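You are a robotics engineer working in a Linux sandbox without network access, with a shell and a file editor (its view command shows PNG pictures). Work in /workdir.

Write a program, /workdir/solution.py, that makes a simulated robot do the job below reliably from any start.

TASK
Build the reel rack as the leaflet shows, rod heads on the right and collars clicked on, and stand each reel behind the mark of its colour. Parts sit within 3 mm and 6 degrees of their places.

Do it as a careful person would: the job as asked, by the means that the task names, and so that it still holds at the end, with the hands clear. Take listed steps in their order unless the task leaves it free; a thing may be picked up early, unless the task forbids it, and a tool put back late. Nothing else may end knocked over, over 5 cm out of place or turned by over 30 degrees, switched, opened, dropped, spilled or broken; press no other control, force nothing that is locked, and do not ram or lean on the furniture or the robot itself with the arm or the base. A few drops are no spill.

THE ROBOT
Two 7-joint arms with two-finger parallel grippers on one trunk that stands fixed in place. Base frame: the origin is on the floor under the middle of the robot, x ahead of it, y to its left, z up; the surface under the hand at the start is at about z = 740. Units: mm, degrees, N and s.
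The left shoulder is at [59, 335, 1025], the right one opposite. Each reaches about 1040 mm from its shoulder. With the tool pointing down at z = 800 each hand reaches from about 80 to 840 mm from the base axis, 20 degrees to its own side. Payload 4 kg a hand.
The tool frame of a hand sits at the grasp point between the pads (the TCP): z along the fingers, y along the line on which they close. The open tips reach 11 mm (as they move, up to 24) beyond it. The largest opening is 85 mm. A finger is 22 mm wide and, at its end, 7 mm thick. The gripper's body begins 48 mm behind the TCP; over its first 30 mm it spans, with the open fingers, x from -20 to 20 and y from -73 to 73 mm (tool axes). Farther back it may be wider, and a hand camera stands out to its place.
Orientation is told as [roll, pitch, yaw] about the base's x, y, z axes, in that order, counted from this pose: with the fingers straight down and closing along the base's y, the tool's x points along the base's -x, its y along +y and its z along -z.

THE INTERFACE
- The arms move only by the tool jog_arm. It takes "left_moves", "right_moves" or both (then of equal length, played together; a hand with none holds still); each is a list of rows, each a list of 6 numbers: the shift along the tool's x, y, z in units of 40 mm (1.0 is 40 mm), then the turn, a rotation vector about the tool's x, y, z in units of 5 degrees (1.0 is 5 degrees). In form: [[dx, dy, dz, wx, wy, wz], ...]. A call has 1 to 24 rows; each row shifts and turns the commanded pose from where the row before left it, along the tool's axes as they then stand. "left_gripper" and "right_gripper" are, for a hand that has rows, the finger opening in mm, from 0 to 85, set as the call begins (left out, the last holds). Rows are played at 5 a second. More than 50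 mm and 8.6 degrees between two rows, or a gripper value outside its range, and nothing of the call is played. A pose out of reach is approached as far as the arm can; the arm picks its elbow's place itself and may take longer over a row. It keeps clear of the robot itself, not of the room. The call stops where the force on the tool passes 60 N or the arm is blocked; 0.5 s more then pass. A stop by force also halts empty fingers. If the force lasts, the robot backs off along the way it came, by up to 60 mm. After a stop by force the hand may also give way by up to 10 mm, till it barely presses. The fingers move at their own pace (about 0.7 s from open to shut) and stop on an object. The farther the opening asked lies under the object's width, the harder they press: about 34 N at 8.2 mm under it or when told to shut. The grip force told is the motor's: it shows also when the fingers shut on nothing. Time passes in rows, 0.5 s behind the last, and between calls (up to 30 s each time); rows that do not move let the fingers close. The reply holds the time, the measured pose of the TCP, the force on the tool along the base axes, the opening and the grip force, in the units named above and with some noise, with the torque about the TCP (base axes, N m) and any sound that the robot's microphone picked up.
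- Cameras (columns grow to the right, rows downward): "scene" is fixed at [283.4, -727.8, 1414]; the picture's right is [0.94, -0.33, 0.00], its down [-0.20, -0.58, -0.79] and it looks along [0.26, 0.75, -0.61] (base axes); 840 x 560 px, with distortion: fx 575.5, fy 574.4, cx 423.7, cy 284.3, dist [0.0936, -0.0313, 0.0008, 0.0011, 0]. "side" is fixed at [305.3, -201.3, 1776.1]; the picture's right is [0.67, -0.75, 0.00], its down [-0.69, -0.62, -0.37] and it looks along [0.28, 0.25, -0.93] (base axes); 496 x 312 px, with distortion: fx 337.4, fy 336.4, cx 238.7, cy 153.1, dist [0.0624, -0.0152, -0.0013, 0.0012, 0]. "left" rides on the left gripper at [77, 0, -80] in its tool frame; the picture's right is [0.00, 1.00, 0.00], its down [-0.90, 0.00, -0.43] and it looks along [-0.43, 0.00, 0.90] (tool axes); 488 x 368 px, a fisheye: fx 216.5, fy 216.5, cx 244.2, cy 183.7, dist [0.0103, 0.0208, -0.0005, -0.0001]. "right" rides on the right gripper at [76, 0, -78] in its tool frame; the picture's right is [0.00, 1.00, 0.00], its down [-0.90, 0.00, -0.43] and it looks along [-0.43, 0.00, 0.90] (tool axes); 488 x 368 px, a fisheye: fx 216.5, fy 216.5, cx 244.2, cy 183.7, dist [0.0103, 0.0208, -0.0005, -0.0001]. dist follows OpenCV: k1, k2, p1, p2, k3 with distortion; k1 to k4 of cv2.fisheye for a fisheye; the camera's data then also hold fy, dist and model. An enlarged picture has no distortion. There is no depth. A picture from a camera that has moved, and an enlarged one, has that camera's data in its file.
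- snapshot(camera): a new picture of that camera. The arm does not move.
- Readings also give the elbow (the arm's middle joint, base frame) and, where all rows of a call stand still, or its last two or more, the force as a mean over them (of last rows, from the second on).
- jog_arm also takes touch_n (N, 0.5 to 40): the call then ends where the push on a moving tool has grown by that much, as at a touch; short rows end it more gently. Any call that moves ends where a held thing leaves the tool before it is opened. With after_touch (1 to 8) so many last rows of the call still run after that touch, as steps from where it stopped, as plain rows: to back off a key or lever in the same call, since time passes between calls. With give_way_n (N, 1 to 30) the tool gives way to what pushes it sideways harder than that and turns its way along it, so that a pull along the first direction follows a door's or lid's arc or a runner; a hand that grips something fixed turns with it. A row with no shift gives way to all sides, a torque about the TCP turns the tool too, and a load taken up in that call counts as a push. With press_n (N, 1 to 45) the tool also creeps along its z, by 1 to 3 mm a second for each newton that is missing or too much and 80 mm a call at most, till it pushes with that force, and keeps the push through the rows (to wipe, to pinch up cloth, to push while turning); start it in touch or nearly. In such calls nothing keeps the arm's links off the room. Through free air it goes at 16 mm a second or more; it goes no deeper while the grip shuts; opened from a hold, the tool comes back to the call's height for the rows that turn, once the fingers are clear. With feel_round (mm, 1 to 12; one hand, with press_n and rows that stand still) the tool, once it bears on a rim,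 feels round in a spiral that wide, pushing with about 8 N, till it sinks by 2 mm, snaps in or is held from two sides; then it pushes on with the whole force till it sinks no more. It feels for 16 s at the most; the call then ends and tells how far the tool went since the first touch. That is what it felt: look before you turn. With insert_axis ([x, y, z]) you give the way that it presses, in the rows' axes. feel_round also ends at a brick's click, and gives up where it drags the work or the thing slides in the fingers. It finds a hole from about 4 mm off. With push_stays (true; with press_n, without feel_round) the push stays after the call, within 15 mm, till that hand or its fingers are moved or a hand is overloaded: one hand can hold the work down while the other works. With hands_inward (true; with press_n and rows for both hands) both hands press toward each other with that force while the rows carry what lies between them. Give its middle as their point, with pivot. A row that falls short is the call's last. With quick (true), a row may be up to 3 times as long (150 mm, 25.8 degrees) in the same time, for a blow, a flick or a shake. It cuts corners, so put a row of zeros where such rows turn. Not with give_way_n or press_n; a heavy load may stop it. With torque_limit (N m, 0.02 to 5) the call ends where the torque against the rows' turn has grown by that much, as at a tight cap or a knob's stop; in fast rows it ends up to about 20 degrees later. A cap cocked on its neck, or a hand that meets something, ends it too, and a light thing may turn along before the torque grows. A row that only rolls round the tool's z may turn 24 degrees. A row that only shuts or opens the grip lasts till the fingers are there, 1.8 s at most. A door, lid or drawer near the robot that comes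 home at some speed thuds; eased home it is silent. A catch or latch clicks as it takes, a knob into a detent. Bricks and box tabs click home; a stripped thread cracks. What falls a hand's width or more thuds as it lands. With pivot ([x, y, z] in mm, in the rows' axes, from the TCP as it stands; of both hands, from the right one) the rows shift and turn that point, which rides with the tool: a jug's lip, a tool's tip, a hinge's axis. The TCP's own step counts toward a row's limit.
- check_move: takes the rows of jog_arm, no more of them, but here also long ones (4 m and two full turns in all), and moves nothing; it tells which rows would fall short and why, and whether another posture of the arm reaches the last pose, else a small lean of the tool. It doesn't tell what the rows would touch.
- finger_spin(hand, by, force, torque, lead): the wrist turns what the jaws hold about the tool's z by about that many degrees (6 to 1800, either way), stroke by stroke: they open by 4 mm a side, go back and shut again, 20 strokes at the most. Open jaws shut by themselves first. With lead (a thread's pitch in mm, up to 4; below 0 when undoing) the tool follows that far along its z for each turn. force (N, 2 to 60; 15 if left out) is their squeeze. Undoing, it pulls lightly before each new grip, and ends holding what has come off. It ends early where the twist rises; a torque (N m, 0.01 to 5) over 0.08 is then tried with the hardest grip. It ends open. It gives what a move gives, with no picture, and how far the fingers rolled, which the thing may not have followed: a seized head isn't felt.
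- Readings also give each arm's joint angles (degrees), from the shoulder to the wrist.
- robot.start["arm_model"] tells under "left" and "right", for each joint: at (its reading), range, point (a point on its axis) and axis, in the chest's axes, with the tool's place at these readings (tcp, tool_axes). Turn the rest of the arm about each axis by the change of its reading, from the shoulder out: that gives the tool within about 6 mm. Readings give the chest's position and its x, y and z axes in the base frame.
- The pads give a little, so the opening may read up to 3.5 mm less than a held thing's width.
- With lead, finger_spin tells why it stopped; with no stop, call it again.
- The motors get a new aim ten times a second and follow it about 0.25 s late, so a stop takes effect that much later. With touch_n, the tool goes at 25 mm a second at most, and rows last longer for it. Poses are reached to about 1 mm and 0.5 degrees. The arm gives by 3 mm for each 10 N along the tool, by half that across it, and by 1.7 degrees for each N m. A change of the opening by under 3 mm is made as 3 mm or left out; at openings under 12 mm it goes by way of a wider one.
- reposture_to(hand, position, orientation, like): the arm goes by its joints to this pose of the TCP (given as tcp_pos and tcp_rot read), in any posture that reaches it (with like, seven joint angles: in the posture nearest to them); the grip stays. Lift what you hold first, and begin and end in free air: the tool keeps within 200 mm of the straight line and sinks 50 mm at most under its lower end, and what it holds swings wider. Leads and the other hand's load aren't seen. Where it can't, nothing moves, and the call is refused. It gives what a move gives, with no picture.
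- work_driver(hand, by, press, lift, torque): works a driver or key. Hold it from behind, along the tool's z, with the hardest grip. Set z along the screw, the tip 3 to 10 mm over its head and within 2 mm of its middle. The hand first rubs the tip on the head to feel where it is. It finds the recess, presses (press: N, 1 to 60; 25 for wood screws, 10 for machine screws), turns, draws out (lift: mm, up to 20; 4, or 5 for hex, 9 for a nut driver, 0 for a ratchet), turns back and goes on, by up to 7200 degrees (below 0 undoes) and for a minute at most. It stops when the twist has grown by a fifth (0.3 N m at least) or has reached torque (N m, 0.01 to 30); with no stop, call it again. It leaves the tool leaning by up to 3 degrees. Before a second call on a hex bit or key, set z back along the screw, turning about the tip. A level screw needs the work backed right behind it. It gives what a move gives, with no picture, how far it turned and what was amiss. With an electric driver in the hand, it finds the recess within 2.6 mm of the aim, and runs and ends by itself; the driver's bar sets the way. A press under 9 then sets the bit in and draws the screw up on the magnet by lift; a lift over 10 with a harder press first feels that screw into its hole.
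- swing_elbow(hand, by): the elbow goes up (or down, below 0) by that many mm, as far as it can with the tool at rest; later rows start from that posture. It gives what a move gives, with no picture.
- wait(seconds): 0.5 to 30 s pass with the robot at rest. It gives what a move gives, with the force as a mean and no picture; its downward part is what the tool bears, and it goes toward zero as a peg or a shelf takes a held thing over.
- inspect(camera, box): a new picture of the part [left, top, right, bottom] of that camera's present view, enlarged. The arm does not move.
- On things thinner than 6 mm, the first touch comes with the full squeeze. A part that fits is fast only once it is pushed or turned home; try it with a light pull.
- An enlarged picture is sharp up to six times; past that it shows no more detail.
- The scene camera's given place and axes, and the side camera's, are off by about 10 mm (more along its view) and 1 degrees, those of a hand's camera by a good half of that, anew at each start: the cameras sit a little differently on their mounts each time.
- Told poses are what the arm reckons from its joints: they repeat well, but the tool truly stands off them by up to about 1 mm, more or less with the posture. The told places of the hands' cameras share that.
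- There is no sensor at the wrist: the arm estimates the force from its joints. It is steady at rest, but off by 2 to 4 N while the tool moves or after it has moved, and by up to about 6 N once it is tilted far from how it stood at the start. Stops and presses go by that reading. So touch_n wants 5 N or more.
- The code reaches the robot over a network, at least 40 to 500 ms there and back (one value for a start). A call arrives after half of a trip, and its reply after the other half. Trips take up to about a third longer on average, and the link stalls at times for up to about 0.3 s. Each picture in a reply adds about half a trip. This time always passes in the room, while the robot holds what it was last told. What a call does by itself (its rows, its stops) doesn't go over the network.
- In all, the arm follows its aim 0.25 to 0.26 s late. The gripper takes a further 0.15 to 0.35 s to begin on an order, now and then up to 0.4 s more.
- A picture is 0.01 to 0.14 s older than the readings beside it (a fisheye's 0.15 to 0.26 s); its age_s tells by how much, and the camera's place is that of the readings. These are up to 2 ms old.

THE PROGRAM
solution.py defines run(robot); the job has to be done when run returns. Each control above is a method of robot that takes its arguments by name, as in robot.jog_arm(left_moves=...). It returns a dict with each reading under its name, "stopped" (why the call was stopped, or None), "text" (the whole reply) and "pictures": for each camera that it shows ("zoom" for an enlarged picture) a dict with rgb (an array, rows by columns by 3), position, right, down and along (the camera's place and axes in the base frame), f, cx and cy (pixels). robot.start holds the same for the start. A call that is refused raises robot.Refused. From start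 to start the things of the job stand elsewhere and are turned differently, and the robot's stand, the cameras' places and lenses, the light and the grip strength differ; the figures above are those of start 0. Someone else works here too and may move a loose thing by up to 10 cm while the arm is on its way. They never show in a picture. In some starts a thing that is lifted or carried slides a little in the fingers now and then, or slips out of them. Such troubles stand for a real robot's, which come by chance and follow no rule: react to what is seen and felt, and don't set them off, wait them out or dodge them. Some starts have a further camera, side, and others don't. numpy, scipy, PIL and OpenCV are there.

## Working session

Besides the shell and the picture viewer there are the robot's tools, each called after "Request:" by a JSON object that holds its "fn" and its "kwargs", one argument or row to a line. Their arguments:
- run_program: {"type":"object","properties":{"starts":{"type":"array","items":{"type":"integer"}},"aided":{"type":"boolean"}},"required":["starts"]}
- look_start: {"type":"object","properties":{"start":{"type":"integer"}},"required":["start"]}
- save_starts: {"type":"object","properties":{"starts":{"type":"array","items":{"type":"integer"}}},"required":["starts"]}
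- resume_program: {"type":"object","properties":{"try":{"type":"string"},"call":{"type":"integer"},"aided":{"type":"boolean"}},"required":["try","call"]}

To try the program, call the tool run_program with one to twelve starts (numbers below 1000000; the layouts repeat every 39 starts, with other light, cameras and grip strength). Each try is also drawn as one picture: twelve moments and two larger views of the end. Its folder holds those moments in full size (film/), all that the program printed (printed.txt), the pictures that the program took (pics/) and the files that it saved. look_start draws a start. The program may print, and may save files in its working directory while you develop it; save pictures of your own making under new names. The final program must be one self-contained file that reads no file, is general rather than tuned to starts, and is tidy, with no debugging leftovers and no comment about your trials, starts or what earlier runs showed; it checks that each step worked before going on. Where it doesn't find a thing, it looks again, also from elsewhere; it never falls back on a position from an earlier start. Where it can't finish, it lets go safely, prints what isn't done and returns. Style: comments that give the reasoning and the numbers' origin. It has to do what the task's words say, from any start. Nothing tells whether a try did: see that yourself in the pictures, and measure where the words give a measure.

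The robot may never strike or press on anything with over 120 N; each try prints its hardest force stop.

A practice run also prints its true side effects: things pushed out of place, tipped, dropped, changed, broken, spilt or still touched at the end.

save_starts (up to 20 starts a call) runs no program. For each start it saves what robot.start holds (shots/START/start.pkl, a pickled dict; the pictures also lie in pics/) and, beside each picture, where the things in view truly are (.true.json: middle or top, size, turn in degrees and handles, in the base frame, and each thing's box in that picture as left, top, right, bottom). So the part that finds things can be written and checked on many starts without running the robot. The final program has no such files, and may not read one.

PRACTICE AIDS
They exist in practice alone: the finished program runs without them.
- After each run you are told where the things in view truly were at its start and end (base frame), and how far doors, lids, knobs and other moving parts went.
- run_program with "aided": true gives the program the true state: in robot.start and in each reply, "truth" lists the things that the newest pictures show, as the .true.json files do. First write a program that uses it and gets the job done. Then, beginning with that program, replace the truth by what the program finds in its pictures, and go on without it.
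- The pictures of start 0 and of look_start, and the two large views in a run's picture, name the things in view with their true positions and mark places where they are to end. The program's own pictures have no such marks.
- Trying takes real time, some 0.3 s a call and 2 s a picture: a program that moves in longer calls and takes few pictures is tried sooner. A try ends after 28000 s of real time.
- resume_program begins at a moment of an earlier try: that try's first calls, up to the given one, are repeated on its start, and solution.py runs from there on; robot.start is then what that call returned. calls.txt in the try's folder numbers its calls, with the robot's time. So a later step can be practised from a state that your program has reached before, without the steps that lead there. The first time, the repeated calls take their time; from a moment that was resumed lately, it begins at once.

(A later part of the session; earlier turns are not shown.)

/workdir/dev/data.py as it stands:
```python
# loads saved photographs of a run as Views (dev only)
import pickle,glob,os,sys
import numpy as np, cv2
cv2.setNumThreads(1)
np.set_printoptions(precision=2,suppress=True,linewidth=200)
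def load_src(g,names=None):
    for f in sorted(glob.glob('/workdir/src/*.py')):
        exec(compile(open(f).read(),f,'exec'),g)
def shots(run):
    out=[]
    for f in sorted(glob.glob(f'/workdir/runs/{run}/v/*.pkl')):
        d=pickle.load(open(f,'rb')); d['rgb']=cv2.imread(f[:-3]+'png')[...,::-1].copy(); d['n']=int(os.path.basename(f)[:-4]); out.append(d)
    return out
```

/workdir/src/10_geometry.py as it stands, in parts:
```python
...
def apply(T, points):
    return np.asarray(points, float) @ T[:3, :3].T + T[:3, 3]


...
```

View /workdir/runs/015_start7/film.png

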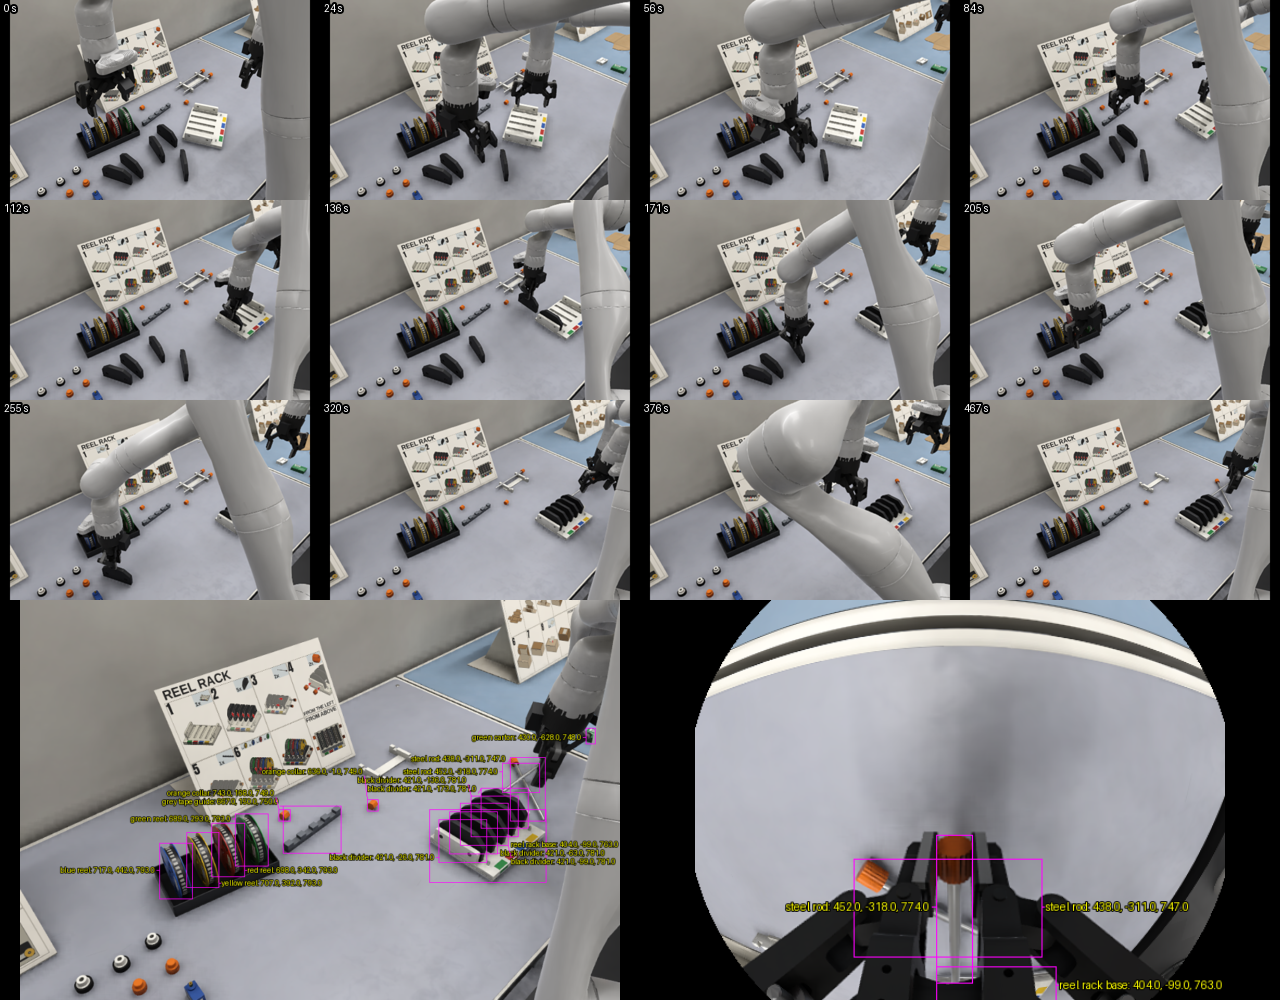

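```bash
cd /workdir && for r in 015_start8 015_start11 015_start10; do echo $r; grep -a -A14 "===== back rod" runs/$r/log.txt | grep -a "watch\|park" | cut -c1-200; done; python3 - <<'E'
import re,glob
import numpy as np
for f in sorted(glob.glob('/workdir/runs/01[45]_start*/log.txt')):
    Q={'l':[],'r':[]}
    for l in open(f,errors='ignore'):
        if 'MOVE' in l:
            for m in re.finditer(r' ([lr]) \[.*?q\[([^\]]*)\]',l):
                Q[m.group(1)].append([int(x) for x in m.group(2).split(',')])
    print(f.split('/')[-2],*[(h,np.min(q,0).tolist(),np.max(q,0).tolist()) for h,q in Q.items()])
E
```

```text
015_start8
[183 345s] MOVE make_room/park moves=14 l [399.9, 429.3, 1018.1] [-0.2, -0.3, -108.8] F[-0.3, -1.3, -0.7] g85.1/0 q[32, 12, 59, 104, -11, 70, -41] 
[191 363s] MOVE watch/travel moves=24 gripper=85.0 l [360.0, 53.5, 946.0] [-7.7, 0.7, 68.6] F[-0.5, -0.1, 0.9] g85.1/0 q[56, 15, 14, 110, -2, 48, 71] 
[192 366s] MOVE watch/travel moves=14 gripper=85.0 l [337.9, -150.0, 907.2] [0.2, -11.9, -29.8] F[0.5, -0.2, 1.7] g85.1/0 q[58, 34, -8, 88, 15, 50, 136] 
[193 366s] photo left watch/look/_photo2 f=675
015_start11
[170 298s] MOVE make_room/park moves=14 l [402.0, 431.1, 1019.3] [0.1, -0.2, -110.0] F[-0.3, 0.7, 0.5] g85.3/0 q[11, 9, 33, 103, -5, 70, -47] 
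[178 316s] MOVE watch/travel moves=24 gripper=85.0 l [360.0, 57.0, 951.7] [-7.0, 0.8, 68.1] F[0.0, 0.5, 0.7] g85.3/0 q[38, 15, -6, 108, 5, 50, 65] 
[179 319s] MOVE watch/travel moves=14 gripper=85.0 l [336.3, -145.0, 914.7] [0.3, -11.2, -30.2] F[-0.7, -0.2, -0.4] g85.3/0 q[47, 36, -26, 87, 28, 54, 127] 
[180 319s] photo left watch/look/_photo2 f=675
015_start10
[174 306s] MOVE watch/travel moves=24 gripper=85.0 l [350.6, -149.2, 922.2] [-4.1, -8.6, 0.5] F[0.8, -1.5, -1.8] g85.2/0 q[46, 38, -27, 82, 26, 59, 100] 
[175 307s] MOVE watch/travel moves=5 gripper=85.0 l [338.8, -144.8, 923.2] [0.3, -11.1, -29.6] F[-1.4, -0.9, 0.2] g85.2/0 q[43, 37, -34, 86, 33, 58, 123] 
[176 307s] photo left watch/look/_photo2 f=675
[177 313s] MOVE watch/travel moves=24 gripper=85.0 l [417.9, -148.9, 956.8] [-0.3, 3.6, 150.1] F[0.4, 0.5, -0.8] g85.2/0 q[57, 41, 7, 63, -3, 73, -22] 
014_start0 ('l', [-19, 8, -27, 40, -46, 29, -94], [72, 62, 58, 122, 20, 99, 167]) ('r', [-20, 3, -33, 40, -32, 30, -129], [74, 53, 74, 117, 21, 95, 102])
014_start2 ('l', [-40, 8, -47, 33, -41, 36, -113], [72, 64, 45, 110, 29, 95, 158]) ('r', [-39, 4, -43, 33, -18, 23, -128], [78, 64, 70, 128, 40, 95, 120])
014_start3 ('l', [-42, 8, -53, 37, -47, 33, -150], [76, 70, 65, 116, 33, 98, 151]) ('r', [-28, 4, -26, 40, -27, 24, -127], [74, 58, 72, 129, 23, 95, 130])
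014_start4 ('l', [-63, 8, -69, 32, -51, 32, -157], [87, 70, 82, 119, 63, 99, 144]) ('r', [6, -11, 5, 29, -51, 28, -131], [105, 74, 89, 131, 0, 96, 106])
014_start5 ('l', [-67, 8, -64, 29, -24, 32, -159], [78, 72, 64, 108, 58, 99, 114]) ('r', [-27, -6, -45, 34, -32, 24, -129], [66, 69, 60, 130, 28, 95, 99])
014_start6 ('l', [-29, 8, -41, 40, -49, 37, -118], [104, 66, 79, 111, 30, 95, 166]) ('r', [-29, -9, -48, 41, -39, 27, -131], [64, 64, 57, 131, 30, 94, 98])
015_start10 ('l', [-48, 7, -44, 32, -62, 38, -123], [106, 70, 92, 109, 33, 98, 169]) ('r', [-9, -9, -11, 40, -38, 27, -128], [67, 57, 74, 130, 8, 95, 98])
015_start11 ('l', [-49, 9, -56, 30, -47, 28, -122], [100, 66, 77, 124, 51, 93, 136]) ('r', [-20, -8, -17, 35, -37, 27, -128], [59, 69, 60, 130, 12, 82, 120])
015_start12 ('l', [-40, 8, -39, 32, -37, 35, -149], [70, 68, 43, 111, 32, 85, 127]) ('r', [-17, 4, -29, 67, -34, 26, -129], [56, 51, 61, 129, 20, 83, 96])
015_start7 ('l', [-67, 8, -110, 30, -28, 28, -148], [66, 75, 62, 123, 87, 109, 140]) ('r', [10, 5, 9, 33, -55, 36, -98], [100, 74, 98, 122, -3, 96, 115])
015_start8 ('l', [-21, 8, -23, 31, -50, 39, -127], [98, 67, 77, 110, 16, 91, 137]) ('r', [-45, -10, -39, 32, -43, 26, -132], [63, 72, 62, 131, 26, 84, 114])
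015_start9 ('l', [-60, 8, -54, 30, -58, 18, -128], [86, 72, 89, 122, 45, 88, 144]) ('r', [-43, 8, -46, 39, -10, 24, -108], [36, 67, 31, 127, 42, 84, 125])
```

```bash
cd /workdir && grep -a "MOVE" runs/015_start7/log.txt | grep -a " l \[" | sed -E 's/F\[[^]]*\]//g' | cut -c1-170 | awk 'NR>20' | head -150
```

```text
[56 115s] MOVE push_home/release moves=3 l [421.5, -26.4, 842.6] [0.0, -0.3, -179.8]  g18.9/0 q[50, 39, 10, 90, -8, 51, -38] 
[57 116s] MOVE push_home/release moves=3 l [422.3, -26.4, 918.8] [0.1, -0.2, -179.8]  g18.9/0 q[51, 33, 11, 85, -7, 62, -39] 
[58 118s] MOVE fill/set_grip moves=1 gripper=85.0 l [422.4, -26.3, 918.6] [0.1, -0.2, -179.8]  g85.3/0 q[51, 33, 11, 85, -7, 62, -39] 
[61 121s] MOVE pick/travel moves=8 gripper=85.0 l [405.6, 258.8, 910.2] [0.2, 0.1, 142.6]  g85.3/0 q[15, 16, 5, 116, -2, 48, 28] 
[63 123s] MOVE pick/set_grip moves=1 gripper=19.0 l [405.7, 258.5, 910.1] [0.2, 0.1, 142.6]  g19.7/0 q[15, 16, 5, 116, -2, 48, 28] 
[64 124s] MOVE pick/travel moves=3 gripper=19.0 l [405.5, 258.5, 840.2] [-0.2, -0.2, 142.6]  g19.7/0 q[15, 24, 4, 121, -3, 35, 28] 
[66 126s] MOVE fetch/pick touch_n=9.0 moves=9 l [405.6, 257.8, 805.3] [-0.2, -0.2, 142.6]  g19.7/0 q[15, 29, 4, 123, -4, 28, 30] 
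[67 128s] MOVE pick/set_grip moves=1 gripper=0.0 l [405.6, 257.8, 805.4] [-0.2, -0.2, 142.6]  g11.9/31 q[15, 29, 4, 123, -4, 28, 30] 
[69 136s] MOVE approach/carry moves=24 l [543.7, -33.9, 837.0] [0.2, 0.0, 176.2]  g11.9/30 q[44, 51, 15, 67, -13, 63, -25] 
[70 137s] MOVE approach/carry moves=5 l [545.3, -64.1, 853.3] [0.1, 0.1, 179.6]  g11.9/30 q[46, 53, 16, 60, -13, 68, -31] 
[72 140s] MOVE line_up/approach moves=10 l [421.5, -63.1, 853.5] [-0.1, -0.2, 179.7]  g11.9/31 q[57, 42, 16, 84, -13, 57, -37] 
[76 144s] MOVE line_up/settle moves=2 l [422.1, -63.5, 860.4] [0.3, 0.2, 179.6]  g11.9/31 q[57, 41, 17, 84, -13, 57, -37] 
[77 146s] MOVE line_up/settle moves=2 l [421.3, -62.7, 858.8] [0.2, 0.1, -179.9]  g11.9/31 q[57, 41, 17, 84, -13, 56, -37] 
[78 146s] MOVE line_up/settle moves=2 l [422.3, -63.7, 859.5] [-0.1, -0.2, -179.9]  g11.9/31 q[57, 41, 17, 84, -13, 58, -37] 
[79 147s] MOVE line_up/settle moves=2 l [420.5, -63.8, 860.6] [0.3, 0.2, 179.7]  g11.9/31 q[57, 41, 17, 84, -13, 57, -37] 
[83 150s] MOVE line_up/settle moves=2 l [421.4, -62.9, 859.3] [0.4, 0.0, 180.0]  g11.9/30 q[57, 41, 16, 84, -13, 56, -37] 
[84 153s] MOVE fill/push_home touch_n=12.0 moves=11 l [421.0, -63.0, 821.8] [0.4, 0.0, 180.0]  g11.9/31 q[56, 44, 16, 86, -14, 51, -36] 
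[85 156s] MOVE fill/push_home moves=12 l [421.1, -63.3, 821.8] [0.4, 0.0, 179.9]  g11.9/31 q[56, 44, 16, 86, -14, 51, -36] 
[86 157s] MOVE release/set_grip moves=1 gripper=19.0 l [421.0, -63.3, 820.7] [0.4, 0.0, 179.9]  g18.9/0 q[56, 44, 16, 86, -14, 51, -36] 
[87 158s] MOVE push_home/release moves=3 l [421.4, -62.8, 850.9] [0.4, 0.1, 179.9]  g18.9/0 q[56, 41, 16, 85, -13, 55, -37] 
[88 159s] MOVE push_home/release moves=3 l [421.2, -62.3, 926.0] [0.4, 0.1, 179.9]  g18.9/0 q[57, 36, 17, 79, -11, 66, -38] 
[89 161s] MOVE fill/set_grip moves=1 gripper=85.0 l [421.4, -62.5, 925.5] [0.4, 0.0, 179.9]  g85.3/0 q[57, 36, 17, 79, -11, 66, -38] 
[92 164s] MOVE pick/travel moves=9 gripper=85.0 l [519.4, 282.6, 910.4] [0.0, -0.4, 165.8]  g85.3/0 q[17, 29, 17, 95, -9, 57, 17] 
[94 166s] MOVE pick/set_grip moves=1 gripper=19.0 l [519.3, 282.3, 910.3] [0.0, -0.4, 165.8]  g18.9/0 q[17, 29, 17, 95, -9, 57, 17] 
[95 167s] MOVE pick/travel moves=3 gripper=19.0 l [517.8, 282.2, 839.2] [-0.1, -0.3, 165.8]  g18.9/0 q[16, 35, 15, 101, -12, 46, 19] 
[97 170s] MOVE fetch/pick touch_n=9.0 moves=8 l [518.4, 281.9, 804.6] [0.2, 0.1, 165.8]  g18.9/0 q[16, 38, 15, 103, -14, 41, 21] 
[98 171s] MOVE pick/set_grip moves=1 gripper=0.0 l [518.5, 281.9, 804.7] [0.2, 0.1, 165.9]  g11.9/31 q[16, 38, 15, 103, -14, 41, 21] 
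[100 178s] MOVE approach/carry moves=24 l [541.8, -21.5, 835.4] [-0.4, 0.2, 176.9]  g11.9/31 q[46, 50, 19, 70, -16, 63, -22] 
[101 180s] MOVE approach/carry moves=8 l [546.1, -101.2, 852.1] [-0.2, 0.1, 179.7]  g11.9/31 q[49, 57, 20, 52, -17, 74, -33] 
[103 183s] MOVE line_up/approach moves=10 l [420.6, -99.8, 852.8] [-0.2, 0.1, 179.7]  g11.9/31 q[61, 45, 21, 78, -16, 60, -38] 
[107 186s] MOVE line_up/settle moves=2 l [421.2, -99.5, 852.2] [0.7, -0.1, -179.8]  g11.9/31 q[61, 45, 20, 79, -17, 59, -37] 
[108 187s] MOVE line_up/settle moves=2 l [421.0, -99.7, 851.7] [0.4, -0.5, -179.8]  g11.9/31 q[61, 45, 20, 78, -17, 60, -37] 
[109 188s] MOVE line_up/settle moves=2 l [421.0, -99.6, 852.9] [0.7, -0.1, -179.8]  g11.9/31 q[61, 45, 20, 79, -17, 59, -37] 
[110 189s] MOVE line_up/settle moves=2 l [420.2, -98.8, 852.9] [0.7, -0.1, -179.8]  g11.9/31 q[61, 44, 20, 79, -17, 59, -37] 
[111 192s] MOVE fill/push_home touch_n=12.0 moves=11 l [420.0, -99.1, 814.8] [0.7, 0.0, -179.8]  g11.9/31 q[60, 47, 19, 81, -18, 54, -36] 
[112 195s] MOVE fill/push_home moves=12 l [420.1, -99.2, 814.8] [0.8, 0.1, -179.9]  g11.9/31 q[60, 47, 19, 81, -18, 54, -36] 
[113 197s] MOVE release/set_grip moves=1 gripper=19.0 l [419.9, -99.2, 814.8] [0.7, 0.0, -179.8]  g18.9/0 q[60, 48, 19, 81, -18, 54, -37] 
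[114 198s] MOVE push_home/release moves=4 l [420.1, -98.9, 842.4] [0.7, 0.0, -179.8]  g18.9/0 q[60, 45, 20, 80, -17, 58, -37] 
[115 199s] MOVE push_home/release moves=3 l [420.7, -97.9, 917.4] [0.7, -0.2, 179.7]  g18.9/0 q[60, 40, 20, 74, -15, 68, -39] 
[116 201s] MOVE fill/set_grip moves=1 gripper=85.0 l [420.7, -97.9, 917.1] [0.7, -0.2, 179.7]  g85.3/0 q[60, 40, 20, 74, -15, 68, -39] 
[119 205s] MOVE pick/travel moves=13 gripper=85.0 l [524.9, 394.6, 908.6] [0.0, -0.5, -174.4]  g85.3/0 q[10, 31, 27, 94, -16, 59, 16] 
[121 206s] MOVE pick/set_grip moves=1 gripper=19.0 l [524.9, 394.9, 908.6] [0.0, -0.4, -174.4]  g18.9/0 q[10, 31, 27, 94, -16, 59, 17] 
[122 207s] MOVE pick/travel moves=3 gripper=19.0 l [522.8, 393.4, 839.9] [0.0, -0.1, -174.4]  g18.9/0 q[8, 36, 24, 100, -19, 48, 19] 
[124 210s] MOVE fetch/pick touch_n=9.0 moves=8 l [522.5, 393.8, 805.0] [0.0, 0.0, -174.4]  g18.9/0 q[6, 40, 22, 102, -21, 43, 21] 
[125 211s] MOVE pick/set_grip moves=1 gripper=0.0 l [522.4, 393.8, 805.0] [0.0, 0.0, -174.4]  g11.9/31 q[6, 40, 22, 102, -21, 43, 21] 
[127 218s] MOVE approach/carry moves=24 l [537.9, 66.2, 835.7] [0.0, 0.2, -178.1]  g11.9/31 q[42, 45, 24, 83, -20, 56, -15] 
[128 222s] MOVE approach/carry moves=16 l [545.1, -136.4, 851.9] [-0.3, 0.0, 179.5]  g11.9/30 q[51, 61, 22, 42, -20, 79, -35] 
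[130 225s] MOVE line_up/approach moves=10 l [420.4, -135.6, 852.6] [-0.1, -0.1, 179.5]  g11.9/31 q[64, 49, 24, 71, -19, 64, -39] 
[134 228s] MOVE line_up/settle moves=2 l [420.9, -135.3, 861.0] [0.3, 0.3, -180.0]  g11.9/31 q[64, 48, 24, 71, -19, 65, -39] 
[135 229s] MOVE line_up/settle moves=2 l [420.0, -136.3, 860.3] [0.3, 0.3, -179.5]  g11.9/30 q[64, 48, 24, 71, -19, 65, -40] 
[136 230s] MOVE line_up/settle moves=2 l [420.8, -135.2, 861.3] [0.3, 0.3, -180.0]  g11.9/31 q[64, 48, 24, 71, -19, 65, -39] 
[137 231s] MOVE line_up/settle moves=2 l [420.8, -136.5, 861.1] [0.2, 0.3, -179.4]  g11.9/31 q[64, 48, 24, 70, -19, 65, -40] 
[141 233s] MOVE line_up/settle moves=2 l [420.7, -136.6, 861.0] [0.2, 0.3, -179.5]  g11.9/31 q[64, 48, 24, 70, -19, 65, -40] 
[142 234s] MOVE line_up/settle moves=2 l [420.5, -136.2, 861.9] [-0.1, -0.1, -179.5]  g11.9/31 q[64, 48, 24, 70, -19, 66, -40] 
[143 235s] MOVE line_up/settle moves=2 l [421.6, -136.2, 861.8] [0.2, 0.3, -179.5]  g11.9/31 q[64, 48, 24, 70, -19, 65, -40] 
[144 236s] MOVE line_up/settle moves=2 l [420.1, -136.1, 861.4] [0.2, 0.3, -179.5]  g11.9/30 q[64, 48, 24, 71, -19, 65, -40] 
[145 239s] MOVE fill/push_home touch_n=12.0 moves=11 l [420.5, -136.2, 823.9] [0.0, 0.4, -179.6]  g11.9/31 q[64, 51, 23, 73, -20, 60, -39] 
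[146 242s] MOVE fill/push_home moves=12 l [420.8, -136.5, 823.8] [0.1, 0.5, -179.6]  g11.9/30 q[64, 51, 23, 73, -20, 60, -39] 
[147 243s] MOVE release/set_grip moves=1 gripper=19.0 l [420.1, -136.5, 822.3] [0.1, 0.5, -179.6]  g18.9/0 q[64, 51, 23, 73, -20, 60, -39] 
[148 244s] MOVE push_home/release moves=3 l [420.1, -136.2, 852.5] [-0.1, 0.3, -179.6]  g18.9/0 q[64, 49, 23, 71, -19, 64, -40] 
[149 246s] MOVE push_home/release moves=3 l [419.8, -136.3, 927.4] [-0.1, 0.3, -179.6]  g18.9/0 q[64, 44, 25, 65, -18, 74, -41] 
[150 247s] MOVE fill/set_grip moves=1 gripper=85.0 l [419.8, -136.3, 927.1] [-0.1, 0.2, -179.6]  g85.3/0 q[64, 44, 25, 65, -18, 74, -41] 
[153 252s] MOVE pick/travel moves=15 gripper=85.0 l [526.8, 450.8, 909.4] [0.2, -0.1, -153.0]  g85.3/0 q[7, 34, 34, 92, -21, 61, 6] 
[155 254s] MOVE pick/set_grip moves=1 gripper=19.0 l [526.8, 450.7, 908.9] [0.2, -0.1, -152.7]  g19.2/0 q[7, 34, 34, 92, -21, 61, 6] 
[156 255s] MOVE pick/travel moves=3 gripper=19.0 l [524.9, 449.9, 839.7] [0.0, 0.1, -152.8]  g18.9/0 q[6, 39, 32, 97, -26, 51, 10] 
[158 257s] MOVE fetch/pick touch_n=9.0 moves=8 l [524.8, 449.7, 804.6] [0.0, 0.1, -152.8]  g18.9/0 q[5, 42, 30, 99, -28, 46, 12] 
[159 258s] MOVE pick/set_grip moves=1 gripper=0.0 l [524.8, 449.7, 804.6] [0.0, 0.1, -152.8]  g11.9/31 q[5, 42, 30, 99, -28, 46, 12] 
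[161 265s] MOVE approach/carry moves=24 l [534.7, 153.3, 835.6] [-0.3, 0.0, -166.0]  g11.9/30 q[38, 42, 29, 92, -24, 53, -15] 
[162 271s] MOVE approach/carry moves=24 l [543.6, -175.0, 851.5] [0.1, -0.1, 179.5]  g11.9/31 q[52, 67, 25, 30, -23, 86, -39] 
[164 274s] MOVE line_up/approach moves=10 l [421.1, -173.0, 854.4] [-0.2, 0.2, 179.6]  g11.9/31 q[66, 53, 26, 62, -22, 70, -41] 
[168 277s] MOVE line_up/settle moves=2 l [420.4, -173.3, 858.5] [-0.3, 0.2, -179.9]  g11.9/30 q[66, 53, 26, 62, -22, 70, -42] 
[169 278s] MOVE line_up/settle moves=2 l [420.5, -173.2, 858.2] [0.1, -0.2, -179.9]  g11.9/31 q[66, 53, 26, 62, -22, 70, -41] 
[170 279s] MOVE line_up/settle moves=2 l [420.6, -174.9, 857.9] [0.1, -0.2, -179.9]  g11.9/31 q[66, 53, 26, 61, -22, 70, -41] 
[171 280s] MOVE line_up/settle moves=2 l [420.5, -173.4, 857.7] [-0.3, 0.2, -179.9]  g11.9/31 q[66, 53, 26, 62, -22, 70, -42] 
[172 282s] MOVE fill/push_home touch_n=12.0 moves=11 l [420.4, -173.8, 820.2] [-0.3, 0.2, -179.9]  g11.9/31 q[66, 55, 27, 64, -24, 66, -40] 
[173 286s] MOVE fill/push_home moves=12 l [420.5, -173.7, 820.1] [-0.1, 0.2, -180.0]  g11.9/31 q[66, 55, 27, 64, -24, 66, -40] 
[174 287s] MOVE release/set_grip moves=1 gripper=19.0 l [420.2, -173.3, 819.0] [-0.1, 0.2, -180.0]  g18.9/0 q[66, 55, 27, 64, -24, 65, -40] 
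[175 288s] MOVE push_home/release moves=3 l [419.9, -172.9, 849.3] [-0.1, 0.2, -180.0]  g18.9/0 q[66, 53, 27, 63, -23, 69, -41] 
[176 289s] MOVE push_home/release moves=3 l [419.5, -173.7, 924.0] [-0.1, 0.2, -180.0]  g18.9/0 q[66, 49, 27, 56, -21, 79, -43] 
[177 291s] MOVE fill/set_grip moves=1 gripper=85.0 l [419.6, -173.7, 924.2] [-0.1, 0.2, -180.0]  g85.3/0 q[66, 49, 27, 56, -21, 79, -43] 
[180 295s] MOVE make_room/park moves=14 l [400.8, 430.0, 1019.5] [-0.1, -0.2, -109.5]  g85.3/0 q[34, 13, 62, 104, -12, 71, -39] 
[189 317s] MOVE watch/travel moves=24 gripper=85.0 l [365.1, 56.9, 954.3] [-7.6, 1.2, 68.5]  g85.3/0 q[57, 14, 18, 109, -4, 50, 74] 
[190 320s] MOVE watch/travel moves=14 gripper=85.0 l [344.4, -145.4, 919.1] [0.2, -12.1, -30.2]  g85.3/0 q[60, 33, -5, 87, 12, 50, 140] 
[192 329s] MOVE watch/travel moves=24 gripper=85.0 l [405.3, -144.0, 950.8] [-1.6, 5.0, 131.8]  g85.3/0 q[27, 75, -107, 68, 87, 109, -49] 
[193 330s] MOVE watch/travel moves=11 gripper=85.0 l [405.3, -144.0, 950.7] [-1.6, 5.0, 131.7]  g85.3/0 q[27, 75, -107, 68, 87, 109, -49] 
[194 334s] MOVE recover/park moves=13 l [403.6, 428.3, 1021.0] [-0.4, -0.1, -158.6]  g85.3/0 q[-66, 54, -109, 100, 51, 99, -65] 
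[195 337s] MOVE watch/travel moves=10 gripper=85.0 l [383.7, 29.4, 1033.0] [0.0, 0.0, -104.9]  g85.3/0 q[2, 35, -70, 84, 33, 84, -148] 
[197 343s] MOVE watch/travel moves=24 gripper=85.0 l [360.1, -80.6, 962.1] [-7.5, 1.9, 74.8]  g85.3/0 q[16, 62, -96, 87, 70, 95, -1] 
[198 347s] MOVE watch/travel moves=15 gripper=85.0 l [346.3, -145.0, 920.8] [0.2, -12.1, -29.7]  g85.3/0 q[26, 71, -99, 86, 84, 99, 97] 
[200 352s] MOVE watch/travel moves=24 gripper=85.0 l [405.6, -144.1, 950.7] [-2.1, 5.2, 127.6]  g85.3/0 q[25, 66, -91, 68, 73, 97, -42] 
[201 353s] MOVE watch/travel moves=11 gripper=85.0 l [405.6, -144.1, 950.8] [-2.1, 5.2, 127.6]  g85.3/0 q[25, 66, -91, 68, 73, 97, -42] 
[202 356s] MOVE recover/park moves=13 l [398.2, 429.7, 1020.7] [0.0, -0.1, -161.9]  g85.3/0 q[-67, 54, -110, 101, 51, 99, -62] 
[203 359s] MOVE watch/travel moves=10 gripper=85.0 l [381.4, 26.6, 1030.7] [0.1, 0.2, -105.4]  g85.3/0 q[3, 35, -70, 84, 33, 83, -148] 
[208 372s] MOVE wide_views/move_both moves=23 gripper=85.0 moves=23 gripper=85.0 l [540.9, 129.1, 1040.8] [0.2, 0.1, 90.1]  g85.3/0 q[-9, 54, -89, 66, 56, 103, 30] r [539
[211 374s] MOVE wide_views/move_both moves=7 gripper=85.0 moves=7 gripper=85.0 l [540.9, 368.4, 1040.1] [0.1, 0.1, 90.2]  g85.3/0 q[-41, 54, -94, 75, 55, 102, 52] r [539.
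[214 376s] MOVE wide_views/move_both moves=6 gripper=85.0 moves=6 gripper=85.0 l [400.6, 219.5, 1039.6] [0.0, -0.3, 89.7]  g85.3/0 q[-37, 42, -100, 98, 42, 91, 24] r [399
[217 379s] MOVE wide_views/move_both moves=7 gripper=85.0 moves=7 gripper=85.0 l [660.9, 218.5, 1040.4] [0.0, -0.2, 89.7]  g85.3/0 q[-7, 59, -79, 38, 62, 108, 57] r [659.
[220 412s] MOVE watch/travel moves=15 gripper=85.0 l [387.7, 39.0, 991.3] [-18.6, 3.8, -9.3]  g85.3/0 q[-14, 67, -110, 97, 57, 87, 98] 
[239 458s] MOVE watch/travel moves=6 gripper=85.0 l [344.7, -147.2, 920.6] [0.4, -12.1, -29.8]  g85.3/0 q[26, 64, -88, 85, 76, 89, 99] 
[241 463s] MOVE watch/travel moves=24 gripper=85.0 l [367.8, -146.1, 931.8] [-8.4, -4.8, 30.5]  g85.3/0 q[57, 34, -4, 81, 8, 56, 85] 
[242 464s] MOVE watch/travel moves=11 gripper=85.0 l [367.8, -146.1, 932.0] [-8.4, -4.8, 30.5]  g85.3/0 q[57, 34, -4, 81, 8, 56, 85] 
[243 465s] MOVE recover/withdraw moves=4 l [367.8, -146.1, 931.9] [-8.4, -4.8, 30.5]  g85.3/0 q[57, 34, -4, 81, 8, 56, 85] 
[244 465s] MOVE recover/withdraw moves=4 l [367.8, -146.1, 931.9] [-8.4, -4.8, 30.5]  g85.3/0 q[57, 34, -4, 81, 8, 56, 85] 
[245 466s] MOVE recover/withdraw moves=4 l [367.8, -146.1, 931.9] [-8.4, -4.8, 30.5]  g85.3/0 q[57, 34, -4, 81, 8, 56, 85] 
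[246 467s] MOVE leave/withdraw moves=4 l [367.8, -146.1, 931.9] [-8.4, -4.8, 30.5]  g85.3/0 q[57, 34, -4, 81, 8, 56, 85] 
```

```bash
cd /workdir && cat dev/tk.py | head -60; python3 - <<'E'
import pickle,numpy as np
s=pickle.load(open('/workdir/shots/0/start.pkl','rb'))
for h in('left','right'):
    m=s['arm_model'][h]
    for k,v in m.items(): print(h,k,np.round(v,3).tolist())
E
```

```text
# dev toolkit: loads src pieces
import sys; sys.path.insert(0,'/workdir/dev')
from data import *
from PIL import Image, ImageDraw
load_src(globals()); PIXEL_CENTRE=0.5
def casts(start):
    st=pickle.load(open(f'/workdir/shots/{start}/start.pkl','rb')); return {h:colour_cast(st['pictures'][h]['rgb']) for h in('left','right')}
def view_of(d,mount=None,cast=None,sigma=None):
    tool=Link(d['tool'],sigma); v=View(d,d['cast'] if cast is None else cast,[tool,mount or Link(d['mount'])],[Body(make_hand(round(d['gap']),False),tool),Body(make_hand(round(d['other'][1])),Link(d['other'][0]))]); v.d=d; return v
def tool_of(r,h): return pose(r[h+'_tcp_pos'],Rotation.from_euler('xyz',r[h+'_tcp_rot'],degrees=True).as_matrix()@POINT_DOWN)
def cam_of(p):
    u,_,vt=np.linalg.svd(np.c_[p['right'],p['down'],p['along']]); return pose(p['position'],u@vt)
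def overlay(view,bodies,k=2,gamma=0.7):
    im=Image.fromarray((255*(np.clip(view.rgb/1.5,0,1))**gamma).astype('u1')).resize((view.size[0]*k,view.size[1]*k),Image.BICUBIC); D=ImageDraw.Draw(im)
    for b in bodies:
        _,px,n,_=visible_edges(view,b); _,_,m,c,sc=match_edges(view,b,1.0)
        for p,mm,cc,s in zip((px+0.5-PIXEL_CENTRE)*k,m,c,sc):
            D.ellipse([p[0]-1,p[1]-1,p[0]+1,p[1]+1],fill=(0,255,0) if cc>.2 and abs(mm)<max(1.5,.5*s) else (255,0,255))
    return im
def mont(ims,cols,w=None):
    w=w or ims[0].size[0]; h=int(w*ims[0].size[1]/ims[0].size[0]); M=Image.new('RGB',(cols*w,h*((len(ims)+cols-1)//cols)))
    for i,a in enumerate(ims): M.paste(a.resize((w,h),Image.LANCZOS),((i%cols)*w,(i//cols)*h))
    return M
def fit_params(make,par,free,pairs_of,iters=4,reach=1.0):
    """alternating Gauss-Newton on shape parameters, with the links marginalised"""
    for it in range(iters):
        sh=make(par); pairs=pairs_of(sh); sc=fit(pairs,(reach,max(.6,reach*.6)))
        links=list({id(l):l for p in pairs for b in p for l in b.chain if l.sigma is not None}.values()); ix={id(l):6*i for i,l in enumerate(links)}
        n=6*len(links); Js=[];ms=[];ws=[]
        shs=[]
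        for k in free:
            q=dict(par); q[k]+=1e-3; shs.append(make(q))
        for v,b in pairs:
            pts,rates,m,c,s=match_edges(v,b,reach)
            J=np.zeros((len(pts),n+len(free)))
            for sg,mv in((1,b),(-1,v)):
                for l,mo in mv.motions(pts): J[:,ix[id(l)]:ix[id(l)]+6]+=sg*np.einsum('nij,nj->ni',mo,rates)
            key=[k for k in sh if sh[k] is b.shape] if isinstance(sh,dict) else [None]
            if key and len(pts):
                from scipy.spatial import cKDTree
                loc=apply(inv(b.T),pts)
                for i,s2 in enumerate(shs):
                    s2=s2[key[0]] if key[0] is not None else s2
                    d,j=cKDTree(s2.samples[:,:3]).query(loc)
                    dd=np.where(d[:,None]<0.02,(s2.samples[j,:3]-loc)/1e-3,0)
                    J[:,n+i]=((dd@b.T[:3,:3].T)*rates).sum(1)
            Js.append(J);ms.append(m);ws.append(c/(1+(m/np.maximum(1,.3*reach*s))**2)**2)
        J=np.vstack(Js);m=np.concatenate(ms);w=np.concatenate(ws)
        st=np.r_[np.concatenate([l.sigma for l in links])**-2.,[1/9.]*len(free)]
        dr=np.r_[np.concatenate([twist(inv(l.first)@l.T) for l in links]),[0]*len(free)]
        H=J.T*w@J+np.diag(st); x=np.linalg.solve(H,J.T@(w*m)-st*dr); sd=np.sqrt(np.diag(np.linalg.inv(H)))[n:]
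        for l in links: l.T=l.T@from_twist(x[ix[id(l)]:ix[id(l)]+6])
        for i,k in enumerate(free): par[k]+=x[n+i]
    print('rms px %.2f'%np.sqrt((w*m*m).sum()/w.sum()),'agree',np.round(sc,2))
    print(' '.join('%s=%.2f(%.2f)'%(k,par[k],s) for k,s in zip(free,sd)))
    return pairs
np.set_printoptions(precision=2,suppress=True,linewidth=200)
left at [-7.48, 18.9, -24.45, 86.47, 7.9, 76.38, 162.19]
left range [[-175.0, 175.0], [-126.0, 126.0], [-175.0, 175.0], [2.0, 145.0], [-175.0, 175.0], [-117.0, 117.0], [-175.0, 175.0]]
left point [[60.0, 330.0, -128.4], [59.3, 335.3, 0.0], [126.0, 350.5, 199.0], [191.9, 353.3, 398.9], [383.1, 285.7, 350.6], [481.1, 254.3, 325.6], [481.0, 254.1, 158.1]]
left axis [[0.0, 0.0, -1.0], [-0.13, 0.992, 0.0], [0.321, 0.042, 0.946], [0.27, 0.954, -0.134], [0.926, -0.295, -0.236], [0.304, 0.953, -0.0], [-0.001, -0.0, -1.0]]Traceback (most recent call last):
  File "<stdin>", line 5, in <module>
    return _wrapfunc(a, 'round', decimals=decimals, out=out)
    return _wrapit(obj, method, *args, **kwds)
    result = getattr(arr, method)(*args, **kwds)
numpy._core._exceptions._UFuncOutputCastingError: Cannot cast ufunc 'multiply' output from dtype('float64') to dtype('bool') with casting rule 'same_kind'
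```

```bash
cd /workdir && cat > dev/arm.py <<'E'
import pickle,numpy as np,re,glob,sys
from scipy.spatial.transform import Rotation as R
s=pickle.load(open('/workdir/shots/0/start.pkl','rb'))
def fk(h,q):
    m=s['arm_model'][h]; P=np.array(m['point'],float); A=np.array(m['axis'],float); pts=np.vstack([P,[m['tcp']]]); 
    for i in range(7):
        r=R.from_rotvec(A[i]/np.linalg.norm(A[i])*(q[i]-m['at'][i]),degrees=True)
        pts[i+1:]=r.apply(pts[i+1:]-pts[i])+pts[i]; A[i+1:]=r.apply(A[i+1:]) if i<6 else A[i+1:]
    return pts+s['chest position']
def swivel(h,q):
    p=fk(h,q); S,E,W=p[1],p[3],p[5]; a=(W-S)/np.linalg.norm(W-S); up=np.array([0,0,1.])-a[2]*a; up/=np.linalg.norm(up); left=np.cross(up,a)
    return np.degrees(np.arctan2((E-S)@left,(E-S)@up))*(1 if h=='left' else -1),E   # outward positive
if __name__=='__main__':
  if len(sys.argv)>1:
    last={}
    for l in open('/workdir/runs/%s/log.txt'%sys.argv[1],errors='ignore'):
        if '=====' in l: print(l.strip())
        if 'MOVE' in l or 'swing' in l or 'reposture' in l:
            for m in re.finditer(r' ([lr]) (\[.*?\]) (\[.*?\]).*?q\[([^\]]*)\]',l):
                h={'l':'left','r':'right'}[m.group(1)]; q=[int(x) for x in m.group(4).split(',')]; sw,E=swivel(h,q)
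                if abs(sw-last.get(h,999))>6: print(l.split()[0],l.split()[3],h,m.group(2),m.group(3),q,'swivel %.0f'%sw,E.round()); last[h]=sw
  else:
   for f in sorted(glob.glob('/workdir/runs/01[4-9]_start*/log.txt')):
    Q={'left':[],'right':[]}
    for l in open(f,errors='ignore'):
        if 'MOVE' in l:
            for m in re.finditer(r' ([lr]) \[.*?q\[([^\]]*)\]',l):
                h={'l':'left','r':'right'}[m.group(1)]; Q[h].append(swivel(h,[int(x) for x in m.group(2).split(',')])[0])
    print(f.split('/')[-2],*[(h,np.percentile(q,[0,10,50,90,100]).round().tolist()) for h,q in Q.items()])
E
python3 dev/arm.py; python3 dev/arm.py 015_start7 | head -70
```

```text
014_start0 ('left', [-38.0, -26.0, -4.0, 2.0, 16.0]) ('right', [-21.0, -19.0, -8.0, 1.0, 20.0])
014_start2 ('left', [-33.0, -17.0, -1.0, 8.0, 30.0]) ('right', [-18.0, -9.0, -2.0, 9.0, 24.0])
014_start3 ('left', [-35.0, -25.0, -13.0, 15.0, 35.0]) ('right', [-25.0, -12.0, -6.0, 8.0, 17.0])
014_start4 ('left', [-40.0, -26.0, -5.0, 25.0, 54.0]) ('right', [-38.0, -33.0, -20.0, -7.0, 10.0])
014_start5 ('left', [-17.0, -8.0, 9.0, 30.0, 47.0]) ('right', [-25.0, -17.0, -8.0, 5.0, 27.0])
014_start6 ('left', [-43.0, -28.0, -9.0, 7.0, 28.0]) ('right', [-29.0, -25.0, -10.0, 1.0, 30.0])
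015_start10 ('left', [-66.0, -36.0, -16.0, 3.0, 31.0]) ('right', [-30.0, -20.0, -12.0, -0.0, 9.0])
015_start11 ('left', [-35.0, -25.0, -2.0, 12.0, 45.0]) ('right', [-28.0, -24.0, -14.0, -1.0, 12.0])
015_start12 ('left', [-26.0, -20.0, -0.0, 3.0, 28.0]) ('right', [-26.0, -22.0, -12.0, 3.0, 19.0])
015_start7 ('left', [-21.0, -19.0, -10.0, 67.0, 98.0]) ('right', [-53.0, -47.0, -27.0, -12.0, -2.0])
015_start8 ('left', [-40.0, -28.0, -17.0, -8.0, 17.0]) ('right', [-30.0, -23.0, -12.0, 7.0, 25.0])
015_start9 ('left', [-47.0, -30.0, 8.0, 15.0, 44.0]) ('right', [-7.0, -3.0, 0.0, 24.0, 33.0])
[0 0s] ===== finding the parts cpu 1 rss 96
[1 wide_views/move_both left [527.7, 235.2, 1052.6] [0.0, -0.1, 180.0] [11, 23, 0, 76, 0, 81, -11] swivel 1 [ 222.  304. 1412.]
[1 wide_views/move_both right [539.8, -370.1, 1040.6] [0.0, 0.0, -90.2] [10, 25, 24, 77, -10, 80, 104] swivel -11 [ 239. -305. 1405.]
[2 wide_views/move_both left [540.0, 129.6, 1038.4] [-0.2, -0.2, 90.1] [12, 31, -20, 68, 11, 83, 60] swivel 13 [ 271.  291. 1387.]
[8 calibrate/park left [398.8, 429.2, 1019.2] [-0.4, 0.0, 101.6] [-29, 8, -14, 103, 2, 69, 92] swivel 3 [ 107.  362. 1442.]
[9 build/calibrate right [507.8, 24.5, 915.7] [0.0, -0.1, -46.5] [43, 42, 9, 70, -6, 69, 100] swivel -5 [ 270. -142. 1337.]
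[11 build/calibrate right [443.7, 25.9, 915.9] [0.0, 0.1, -136.4] [61, 37, 32, 83, -21, 66, 17] swivel -19 [ 190. -109. 1359.]
[13 build/calibrate right [445.4, 89.3, 915.7] [-0.1, 0.0, 133.6] [72, 48, 52, 72, -37, 77, -68] swivel -38 [ 165.  -32. 1303.]
[15 calibrate/park right [399.0, -430.6, 1019.8] [-0.1, -0.2, 69.2] [46, 21, 84, 104, -22, 74, -67] swivel -29 [ 177. -225. 1415.]
[16 build/calibrate left [501.2, 93.5, 914.3] [0.1, -0.1, 56.3] [11, 36, -28, 86, 18, 63, 81] swivel 18 [ 302.  289. 1367.]
[18 build/calibrate left [440.1, 82.7, 914.5] [0.2, -0.1, 146.2] [28, 28, -6, 96, 3, 56, -2] swivel 4 [ 236.  242. 1397.]
[20 build/calibrate left [451.7, 19.8, 914.2] [-0.1, -0.1, -123.7] [48, 33, 16, 88, -10, 61, -86] swivel -9 [ 219.  162. 1377.]
[21 38s] ===== placing the base cpu 20 rss 332
[23 pick/travel right [479.3, 55.9, 875.2] [-0.1, -0.2, -150.0] [58, 46, 30, 74, -23, 66, 4] swivel -21 [ 227.  -75. 1315.]
[36 79s] ===== divider 1 cpu 21 rss 332
[49 watch/travel right [420.7, -172.4, 987.1] [0.1, -5.1, 90.2] [73, 27, 77, 104, -33, 73, -76] swivel -34 [ 127. -145. 1397.]
[60 118s] ===== divider 2 cpu 22 rss 332
[61 pick/travel left [405.6, 258.8, 910.2] [0.2, 0.1, 142.6] [15, 16, 5, 116, -2, 48, 28] swivel -1 [ 174.  305. 1429.]
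[69 approach/carry left [543.7, -33.9, 837.0] [0.2, 0.0, 176.2] [44, 51, 15, 67, -13, 63, -25] swivel -11 [ 300.  106. 1288.]
[91 161s] ===== divider 3 cpu 24 rss 332
[118 201s] ===== divider 4 cpu 25 rss 332
[128 approach/carry left [545.1, -136.4, 851.9] [-0.3, 0.0, 179.5] [51, 61, 22, 42, -20, 79, -35] swivel -18 [ 297.   47. 1227.]
[132 watch/travel right [420.3, -280.3, 985.5] [0.0, -4.6, 90.1] [60, 22, 75, 108, -27, 70, -65] swivel -27 [ 150. -194. 1413.]
[152 247s] ===== divider 5 cpu 27 rss 332
[179 291s] ===== back rod cpu 28 rss 332
[181 pick/travel right [693.5, -245.5, 879.4] [0.2, -0.1, 92.3] [27, 60, 55, 54, -46, 84, -73] swivel -47 [ 391. -171. 1231.]
[187 approach/carry right [464.3, -425.0, 797.3] [-0.1, -0.1, 89.5] [22, 46, 55, 113, -50, 49, -30] swivel -36 [ 347. -223. 1313.]
[189 watch/travel left [365.1, 56.9, 954.3] [-7.6, 1.2, 68.5] [57, 14, 18, 109, -4, 50, 74] swivel -5 [ 121.  246. 1433.]
[190 watch/travel left [344.4, -145.4, 919.1] [0.2, -12.1, -30.2] [60, 33, -5, 87, 12, 50, 140] swivel 4 [ 179.  134. 1378.]
[192 watch/travel left [405.3, -144.0, 950.8] [-1.6, 5.0, 131.8] [27, 75, -107, 68, 87, 109, -49] swivel 98 [ 427.  158. 1140.]
[194 recover/park left [403.6, 428.3, 1021.0] [-0.4, -0.1, -158.6] [-66, 54, -109, 100, 51, 99, -65] swivel 77 [ 184.  643. 1277.]
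[195 watch/travel left [383.7, 29.4, 1033.0] [0.0, 0.0, -104.9] [2, 35, -70, 84, 33, 84, -148] swivel 41 [ 297.  331. 1373.]
[196 337s] ===== back rod cpu 30 rss 332
[197 watch/travel left [360.1, -80.6, 962.1] [-7.5, 1.9, 74.8] [16, 62, -96, 87, 70, 95, -1] swivel 78 [ 418.  240. 1228.]
[198 watch/travel left [346.3, -145.0, 920.8] [0.2, -12.1, -29.7] [26, 71, -99, 86, 84, 99, 97] swivel 86 [ 421.  168. 1168.]
[200 watch/travel left [405.6, -144.1, 950.7] [-2.1, 5.2, 127.6] [25, 66, -91, 68, 73, 97, -42] swivel 79 [ 411.  179. 1202.]
[203 watch/travel left [381.4, 26.6, 1030.7] [0.1, 0.2, -105.4] [3, 35, -70, 84, 33, 83, -148] swivel 41 [ 297.  327. 1373.]
[205 set_down/carry right [527.2, -363.5, 798.7] [-0.4, 0.8, 155.9] [21, 44, 39, 103, -38, 46, 13] swivel -26 [ 338. -231. 1325.]
[207 wide_views/park right [398.6, -429.8, 1019.8] [0.0, -0.1, 143.6] [33, 11, 59, 104, -10, 70, -7] swivel -13 [ 136. -291. 1437.]
[208 wide_views/move_both left [540.9, 129.1, 1040.8] [0.2, 0.1, 90.1] [-9, 54, -89, 66, 56, 103, 30] swivel 71 [ 391.  394. 1277.]
[214 wide_views/move_both left [400.6, 219.5, 1039.6] [0.0, -0.3, 89.7] [-37, 42, -100, 98, 42, 91, 24] swivel 60 [ 273.  507. 1342.]
[214 wide_views/move_both right [399.4, -219.6, 1040.3] [0.1, 0.0, -90.1] [40, 8, 26, 100, -3, 73, 76] swivel -5 [ 111. -295. 1441.]
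[217 wide_views/move_both left [660.9, 218.5, 1040.4] [0.0, -0.2, 89.7] [-7, 59, -79, 38, 62, 108, 57] swivel 71 [ 413.  384. 1247.]
[217 wide_views/move_both right [659.8, -219.4, 1040.1] [0.0, 0.0, -90.1] [19, 45, 25, 41, -18, 96, 88] swivel -19 [ 345. -238. 1320.]
[220 watch/travel left [387.7, 39.0, 991.3] [-18.6, 3.8, -9.3] [-14, 67, -110, 97, 57, 87, 98] swivel 90 [ 430.  436. 1195.]
[222 watch/travel right [361.1, -202.5, 997.5] [-0.2, -0.2, 89.9] [92, 18, 88, 112, -20, 69, -86] swivel -25 [  67. -194. 1423.]
[225 watch/travel right [447.9, -380.6, 952.8] [0.0, 0.0, 60.2] [42, 30, 73, 106, -32, 68, -78] swivel -35 [ 227. -193. 1386.]
[227 watch/travel right [378.0, -307.7, 948.1] [0.7, 0.6, -119.9] [31, 8, 31, 119, -6, 54, 63] swivel -5 [ 116. -304. 1441.]
[229 430s] ===== back rod cpu 87 rss 332
[230 pick/travel right [687.8, -250.8, 887.5] [0.2, 0.0, 122.1] [27, 59, 56, 56, -45, 84, -42] swivel -47 [ 387. -172. 1237.]
[238 approach/carry right [451.3, -419.6, 792.0] [-0.2, 0.1, 89.7] [25, 47, 59, 116, -55, 50, -25] swivel -39 [ 346. -206. 1308.]
[239 watch/travel left [344.7, -147.2, 920.6] [0.4, -12.1, -29.8] [26, 64, -88, 85, 76, 89, 99] swivel 73 [ 402.  176. 1215.]
[241 watch/travel left [367.8, -146.1, 931.8] [-8.4, -4.8, 30.5] [57, 34, -4, 81, 8, 56, 85] swivel 3 [ 192.  136. 1374.]
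```

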